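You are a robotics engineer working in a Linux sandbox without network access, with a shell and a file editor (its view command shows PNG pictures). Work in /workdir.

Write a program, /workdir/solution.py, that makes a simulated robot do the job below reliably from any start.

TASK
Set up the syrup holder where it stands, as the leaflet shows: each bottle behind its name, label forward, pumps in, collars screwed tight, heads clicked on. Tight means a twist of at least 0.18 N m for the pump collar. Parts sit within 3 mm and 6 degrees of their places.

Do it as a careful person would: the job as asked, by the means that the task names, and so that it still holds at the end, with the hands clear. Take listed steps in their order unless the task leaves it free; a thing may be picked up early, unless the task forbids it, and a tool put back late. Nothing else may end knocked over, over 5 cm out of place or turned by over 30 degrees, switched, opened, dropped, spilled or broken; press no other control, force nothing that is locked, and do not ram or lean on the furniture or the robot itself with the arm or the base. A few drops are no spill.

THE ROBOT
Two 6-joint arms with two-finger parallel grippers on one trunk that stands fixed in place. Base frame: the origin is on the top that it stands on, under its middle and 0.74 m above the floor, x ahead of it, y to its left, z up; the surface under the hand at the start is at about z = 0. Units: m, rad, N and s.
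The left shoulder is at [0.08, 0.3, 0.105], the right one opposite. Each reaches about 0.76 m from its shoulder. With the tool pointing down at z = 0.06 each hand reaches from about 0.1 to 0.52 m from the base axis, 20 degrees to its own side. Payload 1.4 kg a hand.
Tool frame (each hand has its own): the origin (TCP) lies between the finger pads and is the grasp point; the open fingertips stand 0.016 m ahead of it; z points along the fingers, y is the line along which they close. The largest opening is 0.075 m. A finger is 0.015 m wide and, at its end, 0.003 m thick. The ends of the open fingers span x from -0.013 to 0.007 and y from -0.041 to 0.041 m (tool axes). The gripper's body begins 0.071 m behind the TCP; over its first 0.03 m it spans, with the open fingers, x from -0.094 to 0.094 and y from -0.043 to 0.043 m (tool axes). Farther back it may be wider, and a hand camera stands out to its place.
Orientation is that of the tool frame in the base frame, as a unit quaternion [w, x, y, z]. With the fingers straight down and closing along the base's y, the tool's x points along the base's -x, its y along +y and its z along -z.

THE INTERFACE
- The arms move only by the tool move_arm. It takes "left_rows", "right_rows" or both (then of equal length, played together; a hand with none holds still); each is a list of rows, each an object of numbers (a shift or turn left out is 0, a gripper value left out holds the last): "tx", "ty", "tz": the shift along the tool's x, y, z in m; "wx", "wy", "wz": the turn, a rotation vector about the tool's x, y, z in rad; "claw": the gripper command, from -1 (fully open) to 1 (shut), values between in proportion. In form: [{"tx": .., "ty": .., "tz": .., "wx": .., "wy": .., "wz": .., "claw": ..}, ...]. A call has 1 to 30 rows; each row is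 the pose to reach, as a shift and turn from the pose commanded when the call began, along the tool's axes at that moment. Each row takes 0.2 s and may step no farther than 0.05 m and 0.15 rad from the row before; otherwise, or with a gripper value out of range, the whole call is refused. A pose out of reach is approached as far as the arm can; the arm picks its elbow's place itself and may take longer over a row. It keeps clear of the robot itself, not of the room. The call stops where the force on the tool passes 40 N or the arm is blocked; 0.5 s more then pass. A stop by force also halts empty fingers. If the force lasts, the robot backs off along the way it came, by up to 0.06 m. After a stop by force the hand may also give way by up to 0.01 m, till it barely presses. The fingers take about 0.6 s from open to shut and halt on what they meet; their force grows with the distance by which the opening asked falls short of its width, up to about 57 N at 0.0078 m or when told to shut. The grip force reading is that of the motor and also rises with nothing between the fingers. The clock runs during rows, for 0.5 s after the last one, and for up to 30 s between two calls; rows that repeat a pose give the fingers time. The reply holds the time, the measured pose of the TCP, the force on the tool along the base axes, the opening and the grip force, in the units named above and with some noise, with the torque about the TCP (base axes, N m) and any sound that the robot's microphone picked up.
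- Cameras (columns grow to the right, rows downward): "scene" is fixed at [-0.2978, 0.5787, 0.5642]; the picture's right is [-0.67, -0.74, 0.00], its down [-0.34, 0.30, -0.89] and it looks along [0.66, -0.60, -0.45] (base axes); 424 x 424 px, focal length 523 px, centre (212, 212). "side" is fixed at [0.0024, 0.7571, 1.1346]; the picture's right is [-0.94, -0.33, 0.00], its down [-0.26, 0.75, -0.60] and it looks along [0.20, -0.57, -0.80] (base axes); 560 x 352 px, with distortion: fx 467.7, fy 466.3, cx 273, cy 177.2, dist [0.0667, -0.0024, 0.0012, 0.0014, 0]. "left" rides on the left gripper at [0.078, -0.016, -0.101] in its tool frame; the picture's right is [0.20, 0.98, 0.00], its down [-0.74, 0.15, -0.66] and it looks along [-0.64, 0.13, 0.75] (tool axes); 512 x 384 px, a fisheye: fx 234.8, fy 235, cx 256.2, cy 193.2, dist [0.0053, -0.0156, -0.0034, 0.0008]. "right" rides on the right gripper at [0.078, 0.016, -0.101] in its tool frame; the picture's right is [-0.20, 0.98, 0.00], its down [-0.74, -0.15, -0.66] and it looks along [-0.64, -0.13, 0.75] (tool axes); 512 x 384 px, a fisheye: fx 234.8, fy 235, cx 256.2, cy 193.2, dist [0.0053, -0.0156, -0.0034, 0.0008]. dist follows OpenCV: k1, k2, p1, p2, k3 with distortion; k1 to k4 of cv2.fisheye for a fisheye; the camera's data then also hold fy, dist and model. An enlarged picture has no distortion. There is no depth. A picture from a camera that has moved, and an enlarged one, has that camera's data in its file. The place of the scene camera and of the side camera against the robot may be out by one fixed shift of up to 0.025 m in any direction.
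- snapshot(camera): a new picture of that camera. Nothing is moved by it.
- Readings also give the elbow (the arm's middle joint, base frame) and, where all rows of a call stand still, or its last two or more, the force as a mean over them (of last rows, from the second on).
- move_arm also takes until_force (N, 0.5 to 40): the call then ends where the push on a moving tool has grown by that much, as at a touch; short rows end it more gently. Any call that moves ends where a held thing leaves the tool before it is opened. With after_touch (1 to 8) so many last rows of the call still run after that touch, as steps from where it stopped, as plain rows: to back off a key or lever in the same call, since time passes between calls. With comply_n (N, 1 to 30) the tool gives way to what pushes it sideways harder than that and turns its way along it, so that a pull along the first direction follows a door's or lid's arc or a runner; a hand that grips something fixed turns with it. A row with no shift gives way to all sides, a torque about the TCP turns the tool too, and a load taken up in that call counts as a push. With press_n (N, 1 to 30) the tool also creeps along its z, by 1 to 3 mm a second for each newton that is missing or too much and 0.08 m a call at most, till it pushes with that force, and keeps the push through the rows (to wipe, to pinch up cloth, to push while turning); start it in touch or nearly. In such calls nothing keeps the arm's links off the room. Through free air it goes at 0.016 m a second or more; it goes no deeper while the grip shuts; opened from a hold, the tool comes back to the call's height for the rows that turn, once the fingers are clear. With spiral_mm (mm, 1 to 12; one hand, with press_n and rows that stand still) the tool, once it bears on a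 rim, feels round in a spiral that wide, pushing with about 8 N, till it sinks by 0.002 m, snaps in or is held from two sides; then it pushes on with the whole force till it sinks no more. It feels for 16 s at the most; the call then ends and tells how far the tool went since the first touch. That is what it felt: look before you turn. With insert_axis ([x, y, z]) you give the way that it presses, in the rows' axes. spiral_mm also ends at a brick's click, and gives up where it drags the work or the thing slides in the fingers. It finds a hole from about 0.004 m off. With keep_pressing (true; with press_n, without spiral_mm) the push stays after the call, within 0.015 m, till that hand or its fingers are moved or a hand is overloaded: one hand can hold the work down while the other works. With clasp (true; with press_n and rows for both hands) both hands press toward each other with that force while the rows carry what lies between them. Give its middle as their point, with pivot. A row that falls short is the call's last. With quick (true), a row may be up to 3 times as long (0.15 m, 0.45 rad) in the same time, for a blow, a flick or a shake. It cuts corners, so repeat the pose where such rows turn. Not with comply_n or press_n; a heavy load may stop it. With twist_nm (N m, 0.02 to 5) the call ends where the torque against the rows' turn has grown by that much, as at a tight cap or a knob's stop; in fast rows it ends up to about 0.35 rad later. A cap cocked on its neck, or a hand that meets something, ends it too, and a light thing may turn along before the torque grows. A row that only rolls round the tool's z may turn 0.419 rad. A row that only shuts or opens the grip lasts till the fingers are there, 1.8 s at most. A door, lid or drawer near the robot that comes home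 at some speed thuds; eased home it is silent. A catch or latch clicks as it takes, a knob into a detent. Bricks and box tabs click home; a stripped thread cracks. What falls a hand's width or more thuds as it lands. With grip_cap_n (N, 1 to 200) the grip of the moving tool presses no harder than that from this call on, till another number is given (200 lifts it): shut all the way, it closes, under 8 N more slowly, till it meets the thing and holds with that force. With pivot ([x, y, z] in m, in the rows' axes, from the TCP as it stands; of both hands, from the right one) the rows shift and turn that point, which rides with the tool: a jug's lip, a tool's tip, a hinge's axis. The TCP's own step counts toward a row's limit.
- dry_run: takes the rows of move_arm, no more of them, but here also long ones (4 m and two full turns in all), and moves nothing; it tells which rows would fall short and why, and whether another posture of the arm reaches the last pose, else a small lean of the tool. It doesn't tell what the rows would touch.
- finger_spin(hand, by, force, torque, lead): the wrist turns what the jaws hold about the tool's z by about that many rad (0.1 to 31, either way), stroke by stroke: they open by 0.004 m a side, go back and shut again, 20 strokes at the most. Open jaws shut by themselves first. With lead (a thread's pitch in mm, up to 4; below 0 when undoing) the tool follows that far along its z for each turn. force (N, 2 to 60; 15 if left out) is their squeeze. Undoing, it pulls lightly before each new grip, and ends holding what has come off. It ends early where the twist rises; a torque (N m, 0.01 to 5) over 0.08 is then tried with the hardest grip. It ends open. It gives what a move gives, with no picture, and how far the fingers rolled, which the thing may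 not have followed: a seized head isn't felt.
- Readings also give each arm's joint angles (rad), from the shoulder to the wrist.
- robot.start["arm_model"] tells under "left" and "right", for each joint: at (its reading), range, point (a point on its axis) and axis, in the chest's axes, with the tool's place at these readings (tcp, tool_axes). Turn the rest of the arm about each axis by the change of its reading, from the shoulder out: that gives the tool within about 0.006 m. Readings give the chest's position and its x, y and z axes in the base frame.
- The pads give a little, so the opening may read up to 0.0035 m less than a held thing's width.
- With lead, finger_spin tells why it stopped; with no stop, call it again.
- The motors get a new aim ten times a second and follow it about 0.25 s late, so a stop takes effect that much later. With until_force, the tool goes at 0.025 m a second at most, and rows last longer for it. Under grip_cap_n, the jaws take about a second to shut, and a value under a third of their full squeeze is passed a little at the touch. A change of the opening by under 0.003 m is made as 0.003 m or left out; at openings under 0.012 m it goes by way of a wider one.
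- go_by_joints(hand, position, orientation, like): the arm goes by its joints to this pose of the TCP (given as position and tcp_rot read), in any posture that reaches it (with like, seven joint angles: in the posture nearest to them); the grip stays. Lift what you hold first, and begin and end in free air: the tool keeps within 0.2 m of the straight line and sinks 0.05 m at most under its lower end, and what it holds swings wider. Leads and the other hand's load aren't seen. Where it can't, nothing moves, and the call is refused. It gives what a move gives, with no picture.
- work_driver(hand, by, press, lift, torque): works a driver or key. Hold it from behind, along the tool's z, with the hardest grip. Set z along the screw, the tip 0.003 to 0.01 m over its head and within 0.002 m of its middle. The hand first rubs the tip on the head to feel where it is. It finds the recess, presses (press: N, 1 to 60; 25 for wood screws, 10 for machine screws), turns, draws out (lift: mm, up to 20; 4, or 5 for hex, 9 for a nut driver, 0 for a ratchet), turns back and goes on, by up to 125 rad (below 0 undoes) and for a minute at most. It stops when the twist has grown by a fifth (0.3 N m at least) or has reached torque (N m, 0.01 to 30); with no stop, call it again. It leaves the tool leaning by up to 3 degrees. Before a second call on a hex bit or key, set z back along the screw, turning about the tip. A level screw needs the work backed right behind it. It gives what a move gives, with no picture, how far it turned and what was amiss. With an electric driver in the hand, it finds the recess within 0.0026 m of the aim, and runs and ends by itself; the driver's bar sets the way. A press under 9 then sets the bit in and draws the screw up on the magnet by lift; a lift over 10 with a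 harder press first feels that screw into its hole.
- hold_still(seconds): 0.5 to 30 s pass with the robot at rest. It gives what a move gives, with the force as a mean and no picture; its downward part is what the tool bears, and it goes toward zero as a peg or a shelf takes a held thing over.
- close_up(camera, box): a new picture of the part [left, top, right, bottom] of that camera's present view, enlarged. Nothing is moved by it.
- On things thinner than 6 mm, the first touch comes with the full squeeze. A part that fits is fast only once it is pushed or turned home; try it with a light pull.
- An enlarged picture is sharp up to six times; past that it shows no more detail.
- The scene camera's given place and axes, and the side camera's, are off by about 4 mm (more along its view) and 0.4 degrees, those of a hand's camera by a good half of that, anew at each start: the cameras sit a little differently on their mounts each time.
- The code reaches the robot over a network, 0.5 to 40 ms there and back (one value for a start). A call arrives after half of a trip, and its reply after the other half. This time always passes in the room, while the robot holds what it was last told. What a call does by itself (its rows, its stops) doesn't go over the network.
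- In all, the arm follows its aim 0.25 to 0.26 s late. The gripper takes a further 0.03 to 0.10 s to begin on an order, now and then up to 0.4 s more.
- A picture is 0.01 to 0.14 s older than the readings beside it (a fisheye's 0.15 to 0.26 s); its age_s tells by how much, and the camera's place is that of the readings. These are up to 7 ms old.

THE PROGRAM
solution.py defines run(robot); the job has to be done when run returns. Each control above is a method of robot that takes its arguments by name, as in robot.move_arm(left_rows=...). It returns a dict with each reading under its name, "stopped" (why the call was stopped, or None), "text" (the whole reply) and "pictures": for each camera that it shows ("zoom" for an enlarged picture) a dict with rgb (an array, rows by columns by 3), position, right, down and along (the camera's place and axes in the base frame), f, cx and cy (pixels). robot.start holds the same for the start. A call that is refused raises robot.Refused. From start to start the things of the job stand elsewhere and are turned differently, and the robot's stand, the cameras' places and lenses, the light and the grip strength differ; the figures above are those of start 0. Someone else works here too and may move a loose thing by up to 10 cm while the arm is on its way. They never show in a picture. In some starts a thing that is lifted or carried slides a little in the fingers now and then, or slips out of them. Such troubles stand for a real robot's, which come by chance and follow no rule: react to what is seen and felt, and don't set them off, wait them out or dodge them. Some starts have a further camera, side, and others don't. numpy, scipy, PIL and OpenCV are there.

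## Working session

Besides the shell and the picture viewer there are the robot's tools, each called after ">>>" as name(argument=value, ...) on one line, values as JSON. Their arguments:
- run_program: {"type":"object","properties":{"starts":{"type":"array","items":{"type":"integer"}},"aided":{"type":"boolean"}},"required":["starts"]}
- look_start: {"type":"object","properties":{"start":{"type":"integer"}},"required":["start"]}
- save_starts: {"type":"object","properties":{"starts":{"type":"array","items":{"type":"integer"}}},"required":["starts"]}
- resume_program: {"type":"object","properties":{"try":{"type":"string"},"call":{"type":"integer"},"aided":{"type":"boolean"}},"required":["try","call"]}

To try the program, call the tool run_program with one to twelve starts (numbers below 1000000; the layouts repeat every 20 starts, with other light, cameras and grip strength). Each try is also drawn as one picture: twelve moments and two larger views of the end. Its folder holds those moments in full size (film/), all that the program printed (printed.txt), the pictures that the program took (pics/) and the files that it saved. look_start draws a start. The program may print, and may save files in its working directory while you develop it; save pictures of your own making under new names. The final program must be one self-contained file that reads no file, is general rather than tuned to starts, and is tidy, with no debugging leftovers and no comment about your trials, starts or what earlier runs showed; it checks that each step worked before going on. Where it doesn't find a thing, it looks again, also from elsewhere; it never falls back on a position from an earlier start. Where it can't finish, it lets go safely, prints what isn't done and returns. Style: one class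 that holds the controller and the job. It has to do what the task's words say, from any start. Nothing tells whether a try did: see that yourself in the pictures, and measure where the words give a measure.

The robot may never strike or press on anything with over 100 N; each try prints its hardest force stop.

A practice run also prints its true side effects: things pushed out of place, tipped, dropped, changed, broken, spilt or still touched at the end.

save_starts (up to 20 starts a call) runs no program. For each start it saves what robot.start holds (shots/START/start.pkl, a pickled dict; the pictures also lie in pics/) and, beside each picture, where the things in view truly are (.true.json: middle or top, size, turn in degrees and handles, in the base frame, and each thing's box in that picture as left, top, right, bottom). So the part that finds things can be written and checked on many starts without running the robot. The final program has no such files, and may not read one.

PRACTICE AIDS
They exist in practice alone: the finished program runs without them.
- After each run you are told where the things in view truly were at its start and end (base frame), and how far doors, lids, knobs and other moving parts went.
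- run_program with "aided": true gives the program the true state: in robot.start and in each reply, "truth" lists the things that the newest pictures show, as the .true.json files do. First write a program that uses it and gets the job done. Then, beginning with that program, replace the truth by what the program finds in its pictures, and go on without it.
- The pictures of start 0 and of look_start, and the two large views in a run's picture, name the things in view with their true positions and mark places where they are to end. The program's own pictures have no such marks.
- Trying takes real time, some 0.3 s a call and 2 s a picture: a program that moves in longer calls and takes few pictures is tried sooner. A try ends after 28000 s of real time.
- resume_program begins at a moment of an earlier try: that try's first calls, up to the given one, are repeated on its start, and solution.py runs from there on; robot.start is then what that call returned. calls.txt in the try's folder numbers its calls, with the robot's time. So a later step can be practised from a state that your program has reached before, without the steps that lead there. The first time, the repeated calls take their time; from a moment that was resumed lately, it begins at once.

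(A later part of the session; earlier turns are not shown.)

```bash
cd /workdir/dev; sed -n 480,900p syrup.py
```

```text
            arm.error = arm.error + step[arm.at]
        for thing in self.things:
            thing.pose = nudged(thing.pose, step[thing.at])
        self.update()

    def note(self, reply):
        """Takes in a reply's readings. What was known of an arm's rest error fades as it moves."""
        self.reply = reply
        for hand, arm in self.arms.items():
            w, *xyz = reply[hand + "_tcp_rot"]
            arm.read = frame(reply[hand + "_position"], Rotation.from_quat([*xyz, w]).as_rotvec())
            arm.width = reply[hand + "_gripper_width"]
            joints = joints_for(arm.foot, arm.read)
            kept = np.exp(-np.linalg.norm(joints - arm.joints) / 0.4)
            rest = slice(arm.at.stop - 6, arm.at.stop)
            self.cov[rest] *= kept
            self.cov[:, rest] *= kept
            self.cov[rest, rest] += (1 - kept ** 2) * np.diag(ARM_DOUBT[-6:] ** 2)
            arm.error[-6:] *= kept
            arm.joints = joints
        self.update()

    # ------------------------------------------------------------ seeing

    def picture(self, arm, target=None, radius=0.05):
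        """A whole picture of a hand's camera, or a close-up of a ball round the target."""
        if target is None:
            taken = self.robot.snapshot(camera=arm.hand)["pictures"][arm.hand]
        else:
            point = carried(inverse(arm.camera.world), target[None])[0]
            half = np.clip(arm.lens.focal[0] * radius / np.linalg.norm(point), 45, 100)
            size = np.array(arm.lens.image.shape[1::-1])
            middle = np.clip(pixels(arm.lens, point), half + 2, size - half - 2)
            box = [int(side) for side in (*(middle - half), *(middle + half))]
            taken = self.robot.close_up(camera=arm.hand, box=box)["pictures"]["zoom"]
        view = Record(arm=arm, pose=arm.camera.world, fisheye=taken["dist"] if target is None else None,
                      focal=np.array([taken["f"], taken.get("fy", taken["f"])]),
                      centre=np.array([taken["cx"], taken["cy"]]) - 0.5,
                      image=cv2.GaussianBlur(np.log(taken["rgb"].astype(np.float32) + 20), (0, 0), 0.6))
        covered = np.zeros(view.image.shape[:2], np.uint8)
        for thing in (arm.parts[1], *arm.fingers.values()):
            for part in thing.shape.solids:
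                points = carried(inverse(view.pose) @ thing.world, part.skin)
                at = pixels(view, points[points[:, 2] > 0.01])
                if len(at):
                    cv2.fillConvexPoly(covered, cv2.convexHull(np.int32(at)), 1)
        view.covered = cv2.dilate(covered, np.ones((7, 7))) > 0
        if target is None:
            arm.lens = view
        return view

    def outline(self, view, things):
        """The edge points of these things that should show in a view: their owners and their data."""
        eye, owners, edges = view.pose[:3, 3], [], []
        for number, thing in enumerate(things):
            own = moved(thing.shape.edges, thing.world)
            visible = showing(own, eye) & framed(view, pixels(view, carried(inverse(view.pose), own[:, 0])))
            owners.append(np.full(visible.sum(), number))
            edges.append(thing.shape.edges[visible])
        owners, edges = np.concatenate(owners), np.concatenate(edges)
        points = carried(np.array([thing.world for thing in things])[owners], edges[:, :1])[:, 0]
        way = unit(eye - points)
        hidden, dark = np.zeros(len(points), bool), (edges[:, 5] == DARK).all(1)
        for thing in self.things:
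            own = owners == (things.index(thing) if thing in things else -1)
            for part in thing.shape.solids:
                if part.opaque and not thing.lost and thing is not view.arm.camera:
                    middle = carried(thing.world, part.middle[None])[0] - eye
                    k = np.nonzero(middle @ middle - (way @ middle) ** 2 < (part.radius + 2 * MM) ** 2)[0]
                    if len(k):  # a dark outline also vanishes before something dark
                        offsets = np.where(dark[k] & (part.tint == DARK), -0.15, np.where(own[k], 0, 4 * MM))
                        local = carried(inverse(thing.world), np.vstack([points[k] + way[k] * offsets[:, None], eye]))
                        hidden[k] |= pierces(part, local[:-1], local[-1:], np.where(own[k], -0.3, 1.5) * MM)
        return owners[~hidden], edges[~hidden]

    def sightings(self, view, things, owners, edges, widest):
        """Finds the edge points in a view: their offsets in pixels, and how these follow the filter's state."""
        to_camera = inverse(view.pose)
        worlds = np.array([thing.world for thing in things])[owners]
        points = carried(worlds, edges[:, :1])[:, 0]
        at = pixels(view, carried(to_camera, points))
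        slope = (pixels(view, carried(to_camera, points[:, None] + 1e-5 * np.eye(3))) - at[:, None]) / 1e-5
        along, outward = np.einsum("nij,naj->ani", worlds[:, :3, :3], edges[:, (1, 4)])
        normal = unit(np.einsum("ni,nij->nj", along, slope))[:, ::-1] * (1, -1)
        gain = np.einsum("nij,nj->ni", slope, normal)
        sign = np.sign(dot(gain, outward))[:, None]
        normal, gain = normal * sign, gain * sign
        moves = np.array([thing.moves - view.arm.camera.moves for thing in things])
        rows = np.einsum("ni,nik->nk", np.hstack([gain, cross(points, gain)]), moves[owners])
        noise = np.hypot(0.4, 0.2 * MM * np.linalg.norm(gain, axis=1))
        window = np.maximum(np.minimum(3 * np.sqrt(dot(rows @ self.cov, rows)), widest), 0) + 3 * noise
        offset, strength = nearest_edges(view, at, normal, edges[:, 5], window)
        weight = np.clip((strength - 0.012) / 0.03, 0, 1) / noise ** 2
        weight *= np.minimum(1, 25 / np.maximum(np.bincount(owners, strength > 0.02), 1))[owners]
        return Record(owners=owners, rows=rows, offset=offset, weight=weight, noise=noise, window=window, at=at,
                      normal=normal, strength=strength)

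    def fit(self, view, things, start=None, widest=25, least=0.0):
        """Corrects the filter by the things' outlines, unless less than the least share of them matches."""
        size = len(self.cov)
        prior = np.pad(self.cov, (0, len(things)))
        prior[size:, size:] = 0.5 ** 2 * np.eye(len(things))  # each outline may show swollen or shrunk
        total = np.pad(np.zeros(size) if start is None else start, (0, len(things)))
        self.shift(total)
        for stage in range(5):
            view.pose = view.arm.camera.world
            if stage % 2 == 0:
                owners, edges = self.outline(view, things)
            if not len(owners):
                break
            seen = self.sightings(view, things, owners, edges, widest * 0.45 ** stage)
            rows = np.hstack([seen.rows, np.eye(len(things))[owners]])
            wanted = seen.offset + seen.rows @ total[:size]
            before, spread = total, prior @ rows.T
            for scale in (0.8, 0.55, 0.4):
                weight = seen.weight / (1 + ((wanted - rows @ total) / (scale * seen.window + seen.noise)) ** 2) ** 2
                system = np.eye(len(prior)) + spread @ (weight[:, None] * rows)
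                total = np.linalg.solve(system, spread @ (weight * wanted))
            self.shift(total - before)
        matched = np.zeros(0, bool)
        if len(owners):
            matched = (seen.strength > 0.02) & (abs(wanted - rows @ total) < 2.5 * seen.noise)
            view.found, view.matched = seen, matched
        for number, thing in enumerate(things):
            thing.seen = np.sum(owners == number)
            thing.match = matched[owners == number].sum() / max(thing.seen, 1)
        good = matched.sum() > least * len(matched)
        if good:
            after = np.linalg.solve(system, prior)[:size, :size]
            self.cov = (after + after.T) / 2
        else:
            self.shift(-total)
        view.pose = view.arm.camera.world
        return good

    def likeness(self, views, edges, poses, reach, points=100):
        """How well a shape's outline fits at each pose, in the views that have it in sight."""
        stride = showing(edges, carried(inverse(poses[0]), views[0].pose[None, :3, 3])[0]).sum() / points
        edges = edges[np.arange(len(edges)) * 0.618 % 1 * stride < 1]
        total, sight = sum(contrast(view, edges, poses, reach) for view in views)
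        return total / (0.6 * sight + 0.4 * len(views))

    def refine(self, views, edges, pose, spread, reach, draws=300):
        """The best pose near a given one. The spread turns unit random numbers into nudges."""
        best, scatter = np.zeros((1, spread.shape[1])), 1.3 * np.eye(spread.shape[1])
        for stage in range(7):
            count = draws * (3 if stage == 0 else 1)
            tried = np.vstack([best, np.resize(best, (count, len(scatter)))
                               + self.random.standard_normal((count, len(scatter))) @ scatter.T])
            scores = self.likeness(views, edges, nudged(pose, tried @ spread.T), max(reach * 0.62 ** stage, 2.5 * MM))
            best = tried[np.argsort(0.004 * dot(tried, tried) - scores)[:draws // 12]]
            scatter = np.linalg.cholesky(0.5 * np.cov(best.T) + 0.1 * scatter @ scatter.T)
        return best[0], scores.max()

    def guess(self, view, things):
        """A step of the filter's state that lays the things' outlines on a view, however unsure the first one is."""
        view.pose, first = view.arm.camera.world, things[0]
        follows = np.linalg.solve(twists(first.world, np.eye(3)), first.moves - view.arm.camera.moves)
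        spread = np.linalg.cholesky(follows @ self.cov @ follows.T + 1e-12 * np.eye(6))
        edges = np.concatenate([moved(thing.shape.edges, inverse(first.world) @ thing.world) for thing in things])
        reach = np.clip(np.linalg.norm(spread[:3]), 4 * MM, 20 * MM)
        best, _ = self.refine([view], edges, first.world, spread, reach, round(40 * reach / MM))
        return self.cov @ follows.T @ np.linalg.solve(spread.T, best)

    def look(self, arm, target=None, radius=0.06):
        """Takes a picture and corrects the filter by all that shows in it."""
        view, other = self.picture(arm, target, radius), self.arms[OTHER[arm.hand]]
        self.fit(view, list(arm.fingers.values()), least=0.4)
        for thing in self.things:
            thing.seen = thing.match = 0
            if thing.parent is self.board and thing.kind != "rack":
                self.loosen(thing, (0.1, 0.1, 0.03, 0.01, 0.01, 0.1))
        known = [thing for thing in self.things if len(thing.shape.edges) and not thing.lost
                 and (thing.kind != "finger" or thing.parent is other and other.held)]
        sure = [thing for thing in known if thing is self.board or self.doubt(thing) < 2.5 * MM]
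        view.good = bool(sure) and self.fit(view, sure, least=0.45)
        standing = [thing for thing in sure if self.standing(thing)]
        if standing and not view.good and target is None:
            self.loosen(arm, (3, 3, 3, 1, 1, 1))
            view.good = self.fit(view, sure, self.guess(view, standing), widest=8, least=0.35)
        for thing in known:
            if thing not in sure:
                view.good |= self.rematch(view, thing)
            elif target is not None and thing.kind in GRIPS and thing.seen > 40 and thing.match < 0.65:
                self.rematch(view, thing, self.play_of(thing))
        view.beside_holder = inverse(self.holder.world) @ view.pose
        if view.good and target is not None:
            self.read_names(view)
            for bottle in self.bottles:
                self.read_label(view, bottle)
        return view

    def doubt(self, thing):
        return np.sqrt(abs(np.diag(self.cov)[thing.at][:3]).max())

    def play_of(self, thing):
        """How far a thing may be from where it is thought to be, without having been moved on purpose."""
        turn = GRIPS[thing.kind].turn
        if thing.parent is self.board:
            return 4, 4, 0, 0, 0, turn
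        return (1, 1, 1, 1, 1, turn / 8) if self.standing(thing) else (2, 0.5, 2, 2, 4, 2)

    def rematch(self, view, thing, doubt=(0,) * 6):
        """Searches for a thing near its place, and keeps what is found if that matches better."""
        before = self.cov.copy(), thing.seen, thing.match
        self.loosen(thing, doubt)
        if len(self.outline(view, [thing])[0]) > 25 and self.fit(
                view, [thing], self.guess(view, [thing]), widest=8, least=max(thing.match + 0.08, 0.45)):
            return True
        self.cov, thing.seen, thing.match = before
        return False

    def standing(self, thing):
        return self.lineage(thing)[-1] is self.board

    def read_names(self, view):
        """Gathers the hue of the print on each of the holder's name plates."""
        eye = carried(inverse(self.holder.world), view.pose[None, :3, 3])[0]
        spots = np.array([[(-36.4 * MM, y + u, z) for u in np.linspace(-0.026, 0.026, 40) for z in (0.019, 0.022)]
                          for y in POCKETS])
        at = pixels(view, carried(inverse(view.pose) @ self.holder.world, spots))
        if framed(view, at).all() and unit(eye - spots[1, 0])[0] < -0.15 and self.holder.match > 0.6:
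            self.names += hues(colours(view, at)).mean(1) @ unit(np.array(list(FLAVOURS.values()))).T

    def read_label(self, view, bottle):
        """Gathers for each face of a bottle whether a label shows on it; turns the bottle's frame to the label."""
        if bottle.lost or bottle.seen < 25 or bottle.match < 0.4:
            return
        for face in range(4):
            ghost = Record(at=None, shape=LABEL, world=bottle.world @ about(Z, face * np.pi / 2))
            _, edges = self.outline(view, [ghost])
            if len(edges) > 0.4 * len(LABEL.edges):
                bottle.faces[face] += np.clip(contrast(view, edges, ghost.world[None], 2 * MM)[0, 0] - 0.15, -0.2, 0.3)
        face = np.argmax(bottle.faces)
        bottle.pose, bottle.faces = bottle.pose @ about(Z, face * np.pi / 2), np.roll(bottle.faces, -face)
        bottle.shape = LABELLED_BOTTLE if bottle.faces[0] > 0.1 else BOTTLE
        self.update()

    def painted(self, view, flavour):
        """A view in which only what has this syrup's colour is light."""
        spots = np.stack(np.meshgrid(np.linspace(-0.14, 0.14, 15), np.linspace(-0.22, 0.22, 21), 0), -1).reshape(-1, 3)
        at = pixels(view, carried(inverse(view.pose) @ self.board.world, spots))
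        grey = np.median(hues(colours(view, at))[framed(view, at)], axis=0)
        off = (cv2.GaussianBlur(hues(view.image), (0, 0), 1) - grey - FLAVOURS[flavour]) / (0.05, 0.08)
        return Record(**{**vars(view), "image": np.dstack([np.exp(-dot(off, off)).astype(np.float32)] * 3)})

    def find(self, thing, views):
        """Searches the views for the board, or for a loose thing on or beside it."""
        for view in views:
            view.pose = self.holder.world @ view.beside_holder
        spots = np.stack(np.meshgrid(np.arange(-0.24, 0.24, 0.008), np.arange(-0.34, 0.34, 0.008), 0), -1).reshape(-1, 3)
        edges, coarse_views = thing.shape.edges, views
        if thing is self.board:
            poses, turns, coarse = self.holder.world @ frame(spots[::3] / 1.5), np.arange(-20, 21, 4), edges
        else:
            spots[:, 2] = -BOARD_TOP * (abs(spots[:, :2]) > (0.145, 0.23)).any(1)
            poses, turns = self.board.world @ frame(spots), np.arange(0, 360, 10)
            others = [other for other in self.obstacles(thing) if other is not self.board]
            poses = poses[gaps(raised(poses, 16 * MM)[:, None, :3, 3], others) > GRIPS[thing.kind].radius - 3 * MM]
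            coarse = np.concatenate([part.edges for part in thing.shape.solids[:2]])
        if thing.kind == "bottle":
            coarse_views, coarse[:, 5] = [self.painted(view, thing.name) for view in views], LIGHT
        scores = self.likeness(coarse_views, coarse, poses, 7 * MM, 120 if thing is self.board else 24)
        poses = poses[np.argmax(scores)] @ about(Z, turns * DEG)
        pose = poses[np.argmax(self.likeness(views, edges, poses, 4 * MM))]
        spread = np.diag([4 * MM, 4 * MM, 0, 0, 0, 12 * DEG])[:, (0, 1, 5)]
        pose = nudged(pose, spread @ self.refine(views, edges, pose, spread, 5 * MM, 120)[0])
        thing.lost = scores.max() < 0.1
        if thing is self.board:
            self.shift(self.step_to(self.holder, inverse(pose) @ self.holder.world))
            for part in self.things:
                if part.kind in ("rack", "pump"):
                    part.lost = thing.lost
        else:
            self.attach(thing, self.board, inverse(self.board.world) @ pose, (4, 4, 0.2, 0.1, 0.1, GRIPS[thing.kind].turn))

    def step_to(self, thing, pose):
        """The likeliest step of the filter's state that gives a thing this pose in its parent's frame."""
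        own = self.cov[thing.at, thing.at] + 1e-12 * np.eye(6)
        return self.cov[:, thing.at] @ np.linalg.solve(own, between(thing.pose, pose) * (1, 1, 0, 0, 0, 1))

    # ------------------------------------------------------------ planning

    def obstacles(self, *but):
        return [thing for thing in self.things if not thing.lost and thing not in but
                and (thing.kind == "room" or self.standing(thing))]

    def cloud(self, arm, poses, width, load=None):
        """Points on the hand, the forearm and a load (shape and pose in the tool), for each tool pose."""
        parts = [(part.shape, part.pose) for part in arm.parts[:3]] + ([load] if load else [])
        parts += [(form, frame(side * width / 2 * Y)) for side, form in FINGERS.items()]
        hand = np.vstack([carried(pose, form.skin) for form, pose in parts])
        return np.hstack([carried(poses, hand), carried(chain(arm.foot, joints_for(arm.foot, poses))[:, 2], FOREARM)])

    def load(self, arm):
        return arm.held and (arm.held.shape, arm.held.pose)

    def room_for(self, arm, poses, width, load=None, but=()):
        """How near the arm comes to anything that stands on the table, at each pose."""
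        points = self.cloud(arm, poses, width, load)
        return np.minimum(gaps(points, self.obstacles(*but)), points[..., 2].min(1))

    def apart(self, arm, poses, width, load=None, others=()):
        """How near the arm comes at each pose to the other arm, as it stands or at one of the other poses."""
        other = self.arms[OTHER[arm.hand]]
        tree = cKDTree(self.cloud(other, np.array([other.world, *others]), other.width, self.load(other))[:, ::4].reshape(-1, 3))
        return tree.query(self.cloud(arm, poses, width, load)[:, ::3], distance_upper_bound=0.08)[0].min(1)

    def reaches(self, arm, poses):
        return slack(self.readings_for(arm, poses))

    def route(self, arm, goal, width):
        """Poses to a goal that keep clear of everything, or None. A held thing stays upright."""
        ends, load = np.array([arm.world, goal]), self.load(arm)

        def room(poses):
            return np.minimum(self.room_for(arm, poses, width, load), self.apart(arm, poses, width, load) - 0.02)

        def yaws(poses):
            turn = poses @ inverse(goal)
            return about(Z, np.arctan2(turn[:, 1, 0] - turn[:, 0, 1], turn[:, 0, 0] + turn[:, 1, 1]))

        def tour(stops, counts):
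            leans = rotvec(inverse(yaws(stops)) @ stops @ inverse(goal))
            joints, leans, places = (np.vstack([*map(np.linspace, values, values[1:], counts)])
                                     for values in (joints_for(arm.foot, stops), leans, stops[:, :3, 3]))
            path = chain(arm.foot, joints)[:, -1]
            if load:
                path = yaws(path) @ frame(turn=leans) @ goal
                path[:, :3, 3] = places
            return path

        def margin(path, least):
            """The room that a path keeps; close to its ends it only has to gain on the room there."""
            travel = np.linalg.norm(between(ends[:, None], path) * (1, 1, 1, 0.1, 0.1, 0.1), axis=-1)
            enough, kept = (end_room[:, None] - 2 * MM + 0.15 * travel).min(0), 0.05
            for k in range(min(4, len(path))):
                if kept > least:
                    found = room(path[k::4])
                    kept = found[found < enough[k::4]].min(initial=kept)
            return kept

        direct, end_room, best = tour(ends, [11]), room(ends), Record(margin=-1, stops=[], path=None)
        for attempt in range(400):
            picks = np.sort(np.clip(self.random.integers(-3, 14, attempt % 2 + 1), 0, 10))
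            picks = ([], [0, 10], [0], [10])[attempt] if attempt < 4 else picks
            stops, wander = raised(direct[picks], 0.015 if load else 0.05), float(attempt > 3)
            if attempt > 3 and self.random.random() < 0.5:
                stops[:, 2, 3] = np.maximum(stops[:, 2, 3], self.random.uniform(0.14, 0.26))
            if not load and attempt % 4 > 1:
                stops = stops @ about(Y, -0.3 - wander * self.random.uniform(-0.2, 0.3))
            if attempt > 20 and attempt % 5 > 2 and best.margin > -0.01 and len(best.stops):
                stops, wander = best.stops, 0.3
            wander *= self.random.random()
            stops = nudged(stops, wander * self.random.standard_normal((len(stops), 6)) * (0.07, 0.07, 0.03, 0, 0, 0.5))
            if slack(joints_for(arm.foot, stops)).min(initial=1) < 0.1:
                continue
            corners = np.array([arm.world, *stops, goal])
            path = tour(corners, np.int32(abs(np.diff(joints_for(arm.foot, corners), axis=0)).max(1) / 0.04 + 3))[1:]
            if self.reaches(arm, path).min() > min(0.02, self.reaches(arm, ends).min() - 0.01):
                best = max(best, Record(margin=margin(path, best.margin), stops=stops, path=path), key=lambda way: way.margin)
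            if best.margin > max(0.02 - 0.07 * MM * attempt, 6 * MM):
                return best.path
        return None

    def grasps(self, thing, roll=0.0):
        """The tool's poses in a thing's frame, by azimuth and tilt."""
        grip = GRIPS[thing.kind]
        return leaning(grip.height * Z, AZIMUTHS[:, None], grip.tilts * DEG, roll) @ inverse(PINCH)

    def opening(self, thing):
        return 2 * GRIPS[thing.kind].radius + 16 * MM

    def merits(self, arm, thing, pose, roughly=False, roll=0.0):
        """How well each grasp can take a thing from this pose or leave it there; below zero it cannot."""
        tools = pose @ self.grasps(thing, roll)
        stages = np.array([tools, backed(tools, STANDOFF / 2), backed(tools, STANDOFF), raised(tools, GRIPS[thing.kind].lift)])
        merit = np.minimum(self.reaches(arm, stages).min(0) - 0.07, 0.25) * 4
        if thing.kind == "head":
            merit[abs(np.sin(AZIMUTHS)) > 0.55] = -1
        for stage in [] if roughly else stages:
            room = self.room_for(arm, stage[merit > 0], self.opening(thing), but=(thing, self.board))
            merit[merit > 0] = np.minimum(merit[merit > 0], (room - 2 * MM) / (8 * MM))
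        handy = 0.02 * np.cos(AZIMUTHS[:, None] + rotvec(pose)[2] + SIDE[arm.hand] * 0.7) - 0.02
        return merit * (1 - 0.0006 * (GRIPS[thing.kind].tilts - GRIPS[thing.kind].tilt) ** 2) + handy

    def holds(self, arm, thing):
        """The merits and poses of the grasps that take a thing up. In a corner, a light thing is taken askew."""
        rolls = (0.0,) if thing.kind in ("bottle", "pump") else (0.0, -15 * DEG, 15 * DEG)
        merits = np.array([self.merits(arm, thing, thing.world, roll=roll) * (0.2 if roll else 1) for roll in rolls])
        grasps = np.array([self.grasps(thing, roll) for roll in rolls])
        return merits.max(0), np.choose(merits.argmax(0)[..., None, None], grasps)

    def plans(self, thing, goal):
        """Ways to bring a thing to a goal in one grasp, the best first."""
        plans = []
        for arm in self.arms.values():
            (here, grasps), there = self.holds(arm, thing), self.merits(arm, thing, goal)
            stretch = sum(np.linalg.norm((pose - arm.foot)[:2, 3]) for pose in (thing.world, goal))
            for index in zip(*np.nonzero(here > 0)):
                turn = 0 if GRIPS[thing.kind].turn else np.argmax(there[:, index[1]]) - index[0]
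                pair = here[index], there[index[0] + turn, index[1]]
                if min(pair) > 0:
                    plans.append(Record(merit=min(pair) * (1 + 0.1 * max(pair)) - stretch, arm=arm, grasp=grasps[index],
                                        goal=goal @ about(Z, turn * AZIMUTHS[1])))
        return sorted(plans, key=lambda plan: -plan.merit)

    def stopover(self, thing, goal):
        """A free place on the board where a thing can be set down, turned so that it can go on to its goal."""
        level = frame(turn=rotvec(inverse(self.board.world) @ goal) * Z)
        spots = [thing.pose[:3, 3] * (1, 1, 0)] + [(x, y, 0) for x in np.arange(-0.11, 0.12, 0.022)
                                                   for y in np.arange(-0.19, 0.2, 0.027)]
        poses = (self.board.world @ frame(spots) @ level)[:, None] @ about(Z, AZIMUTHS)
        room = gaps(carried(poses.reshape(-1, 4, 4), thing.shape.skin[::5]), self.obstacles(thing, self.board))
        room = room.reshape(poses.shape[:2])
        ends = list(zip(*[(self.holds(arm, thing)[0], self.merits(arm, thing, goal)) for arm in self.arms.values()]))
        apart = abs((np.arange(36)[:, None] - np.arange(36) + 18) % 36 - 18)

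        def worth(k, roughly):
            middle = np.array([self.merits(arm, thing, poses[k, 0], roughly) for arm in self.arms.values()])
            first, second = ([np.minimum(end, np.roll(middle, -turn, 1)).max() for turn in range(36)] for end in ends)
```

```bash
cd /workdir/dev; sed -n 900,1343p syrup.py
```

```text
            first, second = ([np.minimum(end, np.roll(middle, -turn, 1)).max() for turn in range(36)] for end in ends)
            onward = (np.array(second) * (np.array(second) > 0) - (np.array(second) <= 0) * 9 - 0.3 * apart).max(1)
            value = np.minimum(np.minimum(first, onward), (room[k] - 8 * MM) / (15 * MM)) - 0.01 * apart[0]
            value -= 0.5 * np.linalg.norm(poses[k, 0, :3, 3] - thing.world[:3, 3])
            return np.where((np.array(first) > 0) & (room[k] > 10 * MM), value, -99)

        free = sorted(np.nonzero(room.max(1) > 10 * MM)[0], key=lambda k: -worth(k, True).max())[:8]
        values = np.array([worth(k, False) for k in free])
        return [poses[free[k], values[k].argmax()] for k in np.argsort(-values.max(1)) if values[k].max() > -99]

    def watch(self, arm, spot, busy):
        """Takes the idle hand to where it sees a spot past its fingertips, clear of the other hand's poses."""
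        x, y, z, azimuth, tilt = self.random.uniform((0.12, 0, 0.17, -1.7, 0.3), (0.42, 0.45, 0.28, 0.3, 0.9), (3000, 5)).T
        poses = np.array([arm.world, *leaning(np.c_[x, SIDE[arm.hand] * y, z], SIDE[arm.hand] * azimuth, tilt)])
        eyes, ahead = np.swapaxes(carried(poses, np.array([arm.camera.pose[:3, 3], 0.03 * Z])), 0, 1)
        other_eye = (busy[-1] @ self.arms[OTHER[arm.hand]].camera.pose)[:3, 3]
        cost = (np.linalg.norm(spot - eyes, axis=1) + 0.12 * (unit(spot - eyes) @ unit(spot - other_eye)) ** 2
                + 0.25 * np.linalg.norm(unit(spot - eyes) - unit(ahead - eyes), axis=1))
        cost[0] -= 0.05
        poses = poses[np.argsort(cost)]
        for few in np.array_split(poses[self.reaches(arm, poses) > 0.08], 40):
            few = few[self.apart(arm, few, 0.075, others=busy) > 0.06]
            for pose in few[self.room_for(arm, few, 0.075) > 0.025] if len(few) else []:
                if np.array_equal(pose, arm.world) and arm.width > 0.07:
                    return
                path = self.route(arm, pose, 0.075)
                if path is not None:
                    return self.travel(arm, path, 0.075)
        raise RuntimeError(f"there is no room for the {arm.hand} hand to stand by")

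    # ------------------------------------------------------------ moving

    def readings_for(self, arm, poses, play=None):
        """The joint angles to be read when the tool truly is at these poses."""
        at_foot, at_tool, rest = arm.error[24:].reshape(3, 6)
        joints = joints_for(nudged(arm.foot, at_foot), nudged(poses, -rest) @ inverse(frame(at_tool[:3], at_tool[3:])))
        read = joints
        for _ in range(2):
            terms = self.joint_terms(arm, read, arm.play if play is None else play)
            read = joints - (terms * arm.error[:24].reshape(4, 6)).sum(-2)
        return read

    def move(self, arm, poses, claw=None, speed=0.15, **options):
        """Takes the tool through the poses in straight stretches, starting and ending gently."""
        poses = np.array([arm.world, *poses])
        steps = between(poses[:-1], poses[1:])
        lengths = np.maximum(np.linalg.norm(steps[:, :3], axis=1) / (0.2 * speed),
                             np.linalg.norm(steps[:, 3:], axis=1) / min(0.12, speed)) + 1e-6
        marks = np.r_[0, np.cumsum(lengths)]
        count = int(np.ceil(marks[-1])) + (marks[-1] > 0.3)
        progress = np.cumsum(np.minimum(1, np.minimum(np.arange(count) + 1, count - np.arange(count)) / 2))
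        progress *= marks[-1] / progress[-1]
        stretch = np.clip(np.searchsorted(marks, progress) - 1, 0, len(steps) - 1)
        path = nudged(poses[stretch], steps[stretch] * ((progress - marks[stretch]) / lengths[stretch])[:, None])
        plays = [arm.play]
        for change in np.diff([arm.joints, *self.readings_for(arm, path)], axis=0):
            plays.append(np.clip(plays[-1] + change / (0.3 * DEG), -1, 1))
        plays = np.array(plays)
        arm.play, arm.aim = plays[-1], arm.joints
        return self.send(arm, self.readings_for(arm, path, plays[1:]) + JOINT_LAG * (plays[1:] - plays[0]), claw, **options)

    def send(self, arm, joints, claw=None, **options):
        """Plays rows that lead through these joint angles; tells whether they ran to their end."""
        origin, *aims = chain(arm.foot, np.vstack([arm.aim, joints, joints[-1]]))[:, -1]
        arm.aim = joints[-1]
        for first in range(0, len(aims), 30):
            local = inverse(origin) @ aims[first:first + 30]
            rows = [dict(zip(("tx", "ty", "tz", "wx", "wy", "wz"), map(float, row)), **self.claw(claw))
                    for row in np.hstack([local[:, :3, 3], rotvec(local)])]
            self.note(self.robot.move_arm(**{arm.hand + "_rows": rows}, **options))
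            if self.reply["stopped"]:
                arm.aim = arm.joints
                return False
            origin = origin @ local[-1]
        return True

    def press(self, arm, force):
        """Pushes straight down with this force: each soft joint is aimed as far on as it gives way."""
        heights = (chain(arm.foot, arm.joints + 1e-4 * np.eye(7, 6))[:, -1] @ PINCH)[:, 2, 3]
        levers = (heights[6] - heights[:6]) / 1e-4
        self.send(arm, np.linspace(arm.aim, arm.joints + force * levers / JOINT_STIFFNESS, 9)[1:])

    def claw(self, width):
        return {} if width is None else {"claw": float(np.clip(1 - 2 * width / 0.075, -1, 1))}

    def travel(self, arm, poses, claw=None, speed=0.15):
        """A move that is to meet nothing."""
        if not self.move(arm, poses, claw, speed):
            raise RuntimeError(f"the {arm.hand} hand was stopped: {self.reply['stopped']}")

    def go(self, arm, goal, claw=None):
        """Goes to a pose by a free way; the other hand makes way where it is needed."""
        other, width = self.arms[OTHER[arm.hand]], claw or arm.width
        crowded = self.apart(arm, goal[None], width, self.load(arm))[0] < 0.045
        path = None if crowded else self.route(arm, goal, width)
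        if path is None:
            self.watch(other, goal[:3, 3], nudged(arm.world, np.outer((0.3, 0.6, 1), between(arm.world, goal))))
            path = self.route(arm, goal, width)
        if path is None:
            raise RuntimeError(f"the {arm.hand} hand found no free way")
        self.travel(arm, path, claw)

    def grip(self, arm, width, **options):
        """Opens or shuts the fingers where they are."""
        self.note(self.robot.move_arm(**{arm.hand + "_rows": [self.claw(width)] * 4}, **options))

    def middle(self, thing, pose=None):
        skin = thing.shape.skin
        return carried(thing.world if pose is None else pose, (skin.min(0) + skin.max(0))[None] / 2)[0]

    def inspect(self, arm, thing, target=None):
        """Looks at a thing closely; tells whether it is where it is thought to be."""
        size = np.ptp(thing.shape.skin, axis=0).max()
        self.look(arm, self.middle(thing) if target is None else target, 0.55 * size + 0.02)
        return thing.seen > 15 and thing.match > 0.4

    def approach(self, arm, thing, grasp, back, tolerance):
        """Brings the open fingers toward a thing, looking and correcting until they are lined up."""
        for _ in range(4):
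            self.move(arm, [backed(frame(thing.world[:3, 3]) @ grasp, back)], speed=0.05)
            if not self.inspect(arm, thing):
                raise RuntimeError(f"the {thing.name} is not where it was")
            off = between(arm.world, backed(frame(thing.world[:3, 3]) @ grasp, back))
            if np.linalg.norm(off * (1, 1, 0.45, 0.03, 0.03, 0.03)) < tolerance:
                return

    def take(self, thing, plan):
        """Shuts the fingers on a thing, with the other hand watching where it is to go."""
        arm, grip = plan.arm, GRIPS[thing.kind]
        grasp = inverse(frame(thing.world[:3, 3])) @ thing.world @ plan.grasp
        ends = np.array([thing.world, plan.goal]) @ plan.grasp
        self.go(arm, backed(ends[0], STANDOFF), self.opening(thing))
        self.watch(self.arms[OTHER[arm.hand]], self.middle(thing, plan.goal) + grip.lift / 2 * Z,
                   [*raised(ends, grip.lift), *ends])
        self.look(arm)
        self.loosen(thing, np.divide(self.play_of(thing), 4))
        if not self.inspect(arm, thing):
            raise RuntimeError(f"the {thing.name} is not where it was")
        self.approach(arm, thing, grasp, 15 * MM, 4 * MM)
        self.approach(arm, thing, grasp, 0, 2 * MM)
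        self.grip(arm, 0)
        if not self.gripping(arm, thing):
            raise RuntimeError(f"the fingers missed the {thing.name}")
        pinch = inverse(arm.world) @ thing.world @ frame(grip.height * Z)
        pinch = nudged(pinch, np.r_[-pinch[1, 3] * Y, cross(Y, pinch[:3, 2]) * pinch[1, 2]])  # the pads square it up
        arm.held = thing
        self.attach(thing, arm, pinch @ frame(-grip.height * Z), (1, 0.3, 1, 1.5, 1.5, 1.5))

    def gripping(self, arm, thing):
        return abs(arm.width - 2 * GRIPS[thing.kind].radius + 1.5 * MM) < 4 * MM

    def pick(self, thing, plan):
        arm, grip = plan.arm, GRIPS[thing.kind]
        self.take(thing, plan)
        arm.load = grip.mass
        self.move(arm, [raised(arm.world, grip.lift + 0.02 * grip.mass)], speed=0.06)
        self.check_hold(arm)

    def check_hold(self, arm):
        """Sees how the held thing sits in the fingers now."""
        self.loosen(arm.held, (0.7, 0.2, 0.7, 0.5, 2, 0.5))
        if not self.gripping(arm, arm.held) or not self.inspect(arm, arm.held):
            raise RuntimeError(f"the {arm.held.name} slipped")

    def holding_at(self, arm, pose):
        """The tool's pose that has the held thing at this pose."""
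        return pose @ inverse(arm.held.pose)

    def carry(self, arm, pose):
        """Takes the held thing to a pose and looks round from there."""
        self.go(arm, self.holding_at(arm, pose))
        self.look(arm)
        self.check_hold(arm)

    def sight(self, arm, goal, lead=0.0):
        """How far the point of the held thing's axis that leads is from its goal, as both cameras see it."""
        thing = arm.held
        if not self.gripping(arm, thing):
            raise RuntimeError(f"the {thing.name} slipped")
        self.loosen(thing, (0.2, 0.1, 0.2, 0.1, 0.4, 0.2))
        for eye in (arm, self.arms[OTHER[arm.hand]]):
            self.look(eye, self.middle(thing), 0.5 * np.ptp(thing.shape.skin, axis=0).max() + 0.03)
        return carried(inverse(goal()) @ thing.world, lead * Z[None])[0] - lead * Z

    def lower(self, arm, goal, height, lead=0.0, tolerance=1.0):
        """Brings the held thing to a height over its goal and lines it up; tells whether it got down so far."""
        for _ in range(6):
            self.move(arm, [self.holding_at(arm, raised(goal(), height))], speed=0.04)
            off = self.sight(arm, goal, lead)
            if np.hypot(*off[:2]) < tolerance:
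                break
        return off[2] < height + 8 * MM

    def release(self, arm, parent, pose=None, doubt=(1, 1, 0.2, 0.1, 0.1, 2)):
        thing = arm.held
        self.grip(arm, self.opening(thing))
        if pose is None:
            pose = inverse(parent.world) @ thing.world
            pose = frame(pose[:3, 3] * (1, 1, 0), rotvec(pose) * Z)
        arm.held, arm.load = None, 0.0
        self.attach(thing, parent, pose, doubt)
        self.move(arm, [backed(arm.world, STANDOFF)], speed=0.06)

    # ------------------------------------------------------------ the job

    def viewpoint(self, arm, number):
        (x, y, z, azimuth, tilt), side = VIEWPOINTS[number], SIDE[arm.hand]
        return leaning((x, side * y, z), side * azimuth * DEG, tilt * DEG)

    def rise(self):
        """Lifts both hands out from between whatever stands near them."""
        for arm in self.arms.values():
            x, y, _ = arm.world[:3, 3]
            self.move(arm, [leaning((x - 0.005, y, 0.155), 0, 8 * DEG), leaning((x - 0.03, y, 0.2), 0, 22 * DEG),
                            self.viewpoint(arm, 0)])

    def survey(self):
        """Looks over the table from several places, finds what is lost, and then looks at it closely."""
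        views, matches = [], []
        loose = [thing for thing in self.things if thing.parent is self.board and thing.kind in GRIPS]
        for arm in self.arms.values():
            for number in (0, 1, 2, 0):
                self.go(arm, self.viewpoint(arm, number), 0.075)
                views.append(self.look(arm))
                matches.append([thing.match if thing.seen > 12 else -1 for thing in loose])
        views = [view for view in views if view.good]
        for thing, match in zip(loose, np.max(matches, axis=0)):
            thing.lost |= 0 <= match < 0.45
        for thing in (self.board, *self.collars, *self.bottles, *self.heads):
            if thing.lost:
                self.find(thing, views)
        for arm in self.arms.values():
            for number in (1, 2, 0):
                self.go(arm, self.viewpoint(arm, number))
                self.look(arm)
                self.look(arm, self.holder.world[:3, 3], 0.13)
                self.look(arm, np.mean([bottle.world[:3, 3] for bottle in self.bottles], 0) + 0.06 * Z, 0.13)

    def fetch(self, things, seat):
        """Picks up the handiest of these things for a seat, first setting it down turned as often as needed.

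        Returns the arm, and the seat turned to suit the grasp.
        """
        for _ in range(7):
            for arm in self.arms.values():
                if arm.held and arm.spin is not None:
                    return arm, lambda: seat() @ arm.spin
                if arm.held:
                    self.set_down(arm)
            loose = [thing for thing in things if thing.parent in (self.board, self.rack) and not thing.lost]
            direct = [(plan, thing) for thing in loose if thing.kind != "bottle" or thing.faces[0] > 0.1
                      for plan in self.plans(thing, seat())[:1]]
            detours = ((plan, thing) for thing in loose if thing.kind != "pump"
                       for stop in self.stopover(thing, seat()) for plan in self.plans(thing, stop))
            plan, thing = max(direct, key=lambda pair: pair[0].merit) if direct else next(detours, (None, None))
            if plan is None:
                break
            plan.arm.spin = inverse(seat()) @ plan.goal if direct else None
            plan.arm.stop = inverse(self.board.world) @ plan.goal
            self.pick(thing, plan)
        raise RuntimeError(f"no {things[0].name} can be taken to its place")

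    def set_down(self, arm):
        def spot():
            return self.board.world @ arm.stop

        thing = arm.held
        self.carry(arm, raised(spot(), 25 * MM))
        self.lower(arm, spot, 12 * MM)
        self.move(arm, [self.holding_at(arm, raised(spot(), -2 * MM - 0.015 * arm.load))], speed=0.03)
        self.release(arm, self.board)
        self.inspect(arm, thing)

    def put_bottle(self, place):
        bottle, pocket = place.bottle, frame((0, place.y, POCKET_FLOOR))
        arm, seat = self.fetch([bottle], lambda: self.holder.world @ pocket)
        for _ in range(4):
            self.carry(arm, raised(seat(), 48 * MM))
            self.lower(arm, seat, 34 * MM, 0, 1 * MM)
            if self.lower(arm, seat, 14 * MM):
                self.move(arm, [self.holding_at(arm, raised(seat(), -5 * MM))], speed=0.03)
                self.release(arm, self.holder, pocket)
                return self.inspect(arm, bottle)
        raise RuntimeError(f"the {bottle.name} does not go into its pocket")

    def put_pump(self, place):
        neck = frame(BOTTLE_TOP * Z)
        arm, seat = self.fetch(self.pumps, lambda: place.bottle.world @ neck)
        pump = arm.held
        for _ in range(4):
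            self.carry(arm, raised(seat(), 135 * MM))
            self.lower(arm, seat, 128 * MM, -121 * MM, 3 * MM)
            if (self.lower(arm, seat, 105 * MM) and self.lower(arm, seat, 52 * MM, -40 * MM, 1.5 * MM)
                    and self.lower(arm, seat, 14 * MM, 0, 1 * MM)):
                self.move(arm, [self.holding_at(arm, raised(seat(), -1 * MM))], speed=0.03)
                self.release(arm, place.bottle, neck, (1, 1, 0.3, 0.5, 0.5, 0))
                place.pump = pump
                return self.inspect(arm, pump)
        raise RuntimeError(f"the pump does not go into the {place.bottle.name}")

    def put_collar(self, place):
        neck = frame((COLLAR_SEAT + THREAD_LENGTH) * Z)
        arm, seat = self.fetch(self.collars, lambda: place.bottle.world @ neck)
        collar = arm.held
        for _ in range(4):
            self.carry(arm, raised(seat(), 59 * MM))
            self.lower(arm, seat, 43 * MM, 0, 1.5 * MM)
            if self.lower(arm, seat, 17 * MM, 0, 1 * MM):
                self.move(arm, [self.holding_at(arm, seat())], speed=0.03)
                self.release(arm, place.bottle, neck, (0.7, 0.7, 3, 2, 2, 0))
                place.collar = collar
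                return self.inspect(arm, collar)
        raise RuntimeError(f"the collar does not go over the pump of the {place.bottle.name}")

    def sweep(self, collar):
        """The arm and the tool poses, relative to a collar's foot, of the best stroke for screwing it on."""
        strokes, azimuths = [], np.arange(180, -181, -10) * DEG
        for arm, tilt in itertools.product(self.arms.values(), (12, 16, 20, 26)):
            grasps = leaning(10.5 * MM * Z, azimuths, tilt * DEG) @ inverse(PINCH)
            tools = frame(collar.world[:3, 3]) @ grasps
            room = self.room_for(arm, tools, COLLAR_OPENING, but=(collar, collar.parent))
            free = (self.reaches(arm, tools) > 0.15) & (room > 6 * MM)
            for first in np.nonzero(free & (self.reaches(arm, backed(tools, STANDOFF)) > 0.05))[0]:
                count = np.argmin([*free[first:first + 14], False])
                worth = count - tilt / 8 + 2 * self.reaches(arm, tools[first:first + count]).min()
                strokes.append(Record(worth=worth, arm=arm, grasps=grasps[first:first + count]))
        if not strokes:
            raise RuntimeError("no hand can turn the collar")
        return max(strokes, key=lambda stroke: stroke.worth)

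    def screw(self, arm, collar, angle, sink, speed):
        """Turns the gripped collar clockwise and follows it down; tells whether the twist stayed low."""
        centre, shares = frame(collar.world[:3, 3]), np.linspace(0, 1, int(angle / 0.17) + 2)[1:]
        poses = raised(centre @ about(Z, -angle * shares) @ inverse(centre) @ arm.world, -sink * np.sqrt(shares))
        return self.move(arm, poses, speed=speed, twist_nm=TIGHT)

    def tighten(self, place):
        collar = place.collar
        stroke = self.sweep(collar)
        arm, grasps = stroke.arm, stroke.grasps
        self.go(arm, backed(frame(collar.world[:3, 3]) @ grasps[0], STANDOFF), COLLAR_OPENING)
        self.watch(self.arms[OTHER[arm.hand]], collar.world[:3, 3], frame(collar.world[:3, 3]) @ grasps[::-3])
        self.inspect(arm, collar)
        self.approach(arm, collar, grasps[0], 15 * MM, 4 * MM)
        for _ in range(16):
            self.approach(arm, collar, grasps[0], 0, 2.5 * MM)
            self.grip(arm, 0)
            start, angle = arm.world, (len(grasps) - 1) * 10 * DEG
            quick = np.clip(THREAD_TURN - 30 * DEG - place.turned, 0, angle)
            loose = ((quick < 0.1 or self.screw(arm, collar, quick, 4 * MM, 0.12))
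                     and (angle - quick < 0.1 or self.screw(arm, collar, angle - quick, 1 * MM, 0.04)))
            for _ in range(0 if loose else 8):
                self.screw(arm, collar, 3 * DEG, 0, 0.04)
                place.tight = self.reply[arm.hand + "_torque"][2] > TIGHT
                if place.tight:
                    break
            turned = -rotvec(arm.world @ inverse(start))[2]
            place.turned += turned
            self.grip(arm, COLLAR_OPENING)
            collar.pose[2, 3] = max(COLLAR_SEAT, collar.pose[2, 3] - THREAD_LENGTH * turned / THREAD_TURN)
            self.loosen(collar, (0.3, 0.3, 1, 0.5, 0.5, 0))
            self.loosen(place.bottle, (0.7, 0.7, 0, 0, 0, 2))
            if place.tight:
                break
            self.move(arm, frame(collar.world[:3, 3]) @ grasps[:max(1, round(turned / (10 * DEG)))][::-1])
            self.inspect(arm, collar)
        self.move(arm, [backed(arm.world, STANDOFF)], speed=0.06)
        self.inspect(arm, collar)

    def stem(self, place):
        """Where a head meets the top of a pump's stem, with its spout forward."""
        turn = rotvec(self.holder.world) + rotvec(place.bottle.pose) / 2
        return frame(carried(place.pump.world, STEM_TOP * Z[None])[0], turn * Z)

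    def click(self, arm, place, seat):
        """Feels for the stem with the held head and pushes it home; tells whether it clicked."""
        shares = np.linspace(0, 1, 28)
        spiral = about(Z, 6 * np.pi * shares) @ frame(np.outer(shares, 1.6 * MM * X) - 4 * MM * Z)
        self.move(arm, self.holding_at(arm, seat() @ frame(spiral[:, :3, 3])), speed=0.004)
        for force in (6, 19, 25, 31):
            self.press(arm, force)
            heard = "snap" in self.reply["text"]
            self.loosen(place.bottle, (0.2, 0.2, 0, 0.2, 0.2, 0))
            depth = -self.sight(arm, seat)[2]
            home = heard or depth > HEAD_DEPTH - 1.5 * MM
            if home or depth < 1.6 * MM:
                break
        self.press(arm, 0)
        return home

    def leave_head(self, arm, place):
        turn = rotvec(inverse(place.pump.world) @ arm.held.world) * Z
        place.head = arm.held
        self.release(arm, place.pump, frame((STEM_TOP - HEAD_DEPTH) * Z, turn), (0.3, 0.3, 1, 1, 1, 3))
        self.loosen(place.bottle, (0.7, 0.7, 0, 0, 0, 2))
        for eye in self.arms.values():
            self.inspect(eye, place.head)

    def put_head(self, place):
        arm, seat = self.fetch(self.heads, lambda: self.stem(place))
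        self.loosen(place.pump, (1, 1, 0.3, 1, 1, 0))
        self.carry(arm, raised(seat(), 18 * MM))
        for _ in range(10):
            self.lower(arm, seat, 5 * MM, 0, 1.2 * MM)
            if self.click(arm, place, seat):
                return self.leave_head(arm, place)
        raise RuntimeError(f"the head does not click onto the pump of the {place.bottle.name}")

    def recover(self):
        """Frees the hands and finds again whatever is not where it was."""
        for arm in self.arms.values():
            if arm.held and not self.gripping(arm, arm.held):
                thing, arm.held, arm.load = arm.held, None, 0.0
                self.attach(thing, self.board, inverse(self.board.world) @ thing.world, (0,) * 6)
                thing.lost = True
        if not any(arm.held for arm in self.arms.values()):
            for arm in self.arms.values():
                self.grip(arm, max(arm.width, 0.045))
                if self.room_for(arm, arm.world[None], arm.width)[0] < 10 * MM:
                    self.move(arm, [backed(arm.world, STANDOFF)], speed=0.06)
            self.survey()

    def attempt(self, step, place):
        for left in reversed(range(4)):
            try:
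                return step(place)
            except (RuntimeError, self.robot.Refused) as trouble:
                if not left:
                    raise
                print(f"Trying again: {trouble}.")
                self.recover()

    def work(self):
        self.rise()
        self.survey()
        order = max(itertools.permutations(range(3)), key=lambda order: self.names[range(3), order].sum())
        for place, number in zip(self.places, order):
            place.bottle = self.bottles[number]
        for steps, way in (([self.put_bottle], -1), ([self.put_pump], 1), ([self.put_collar, self.tighten], -1),
                           ([self.put_head], 1)):
            for place, step in itertools.product(self.places[::way], steps):
                self.attempt(step, place)
        for arm in self.arms.values():
            self.go(arm, self.viewpoint(arm, 0), 0.075)
```

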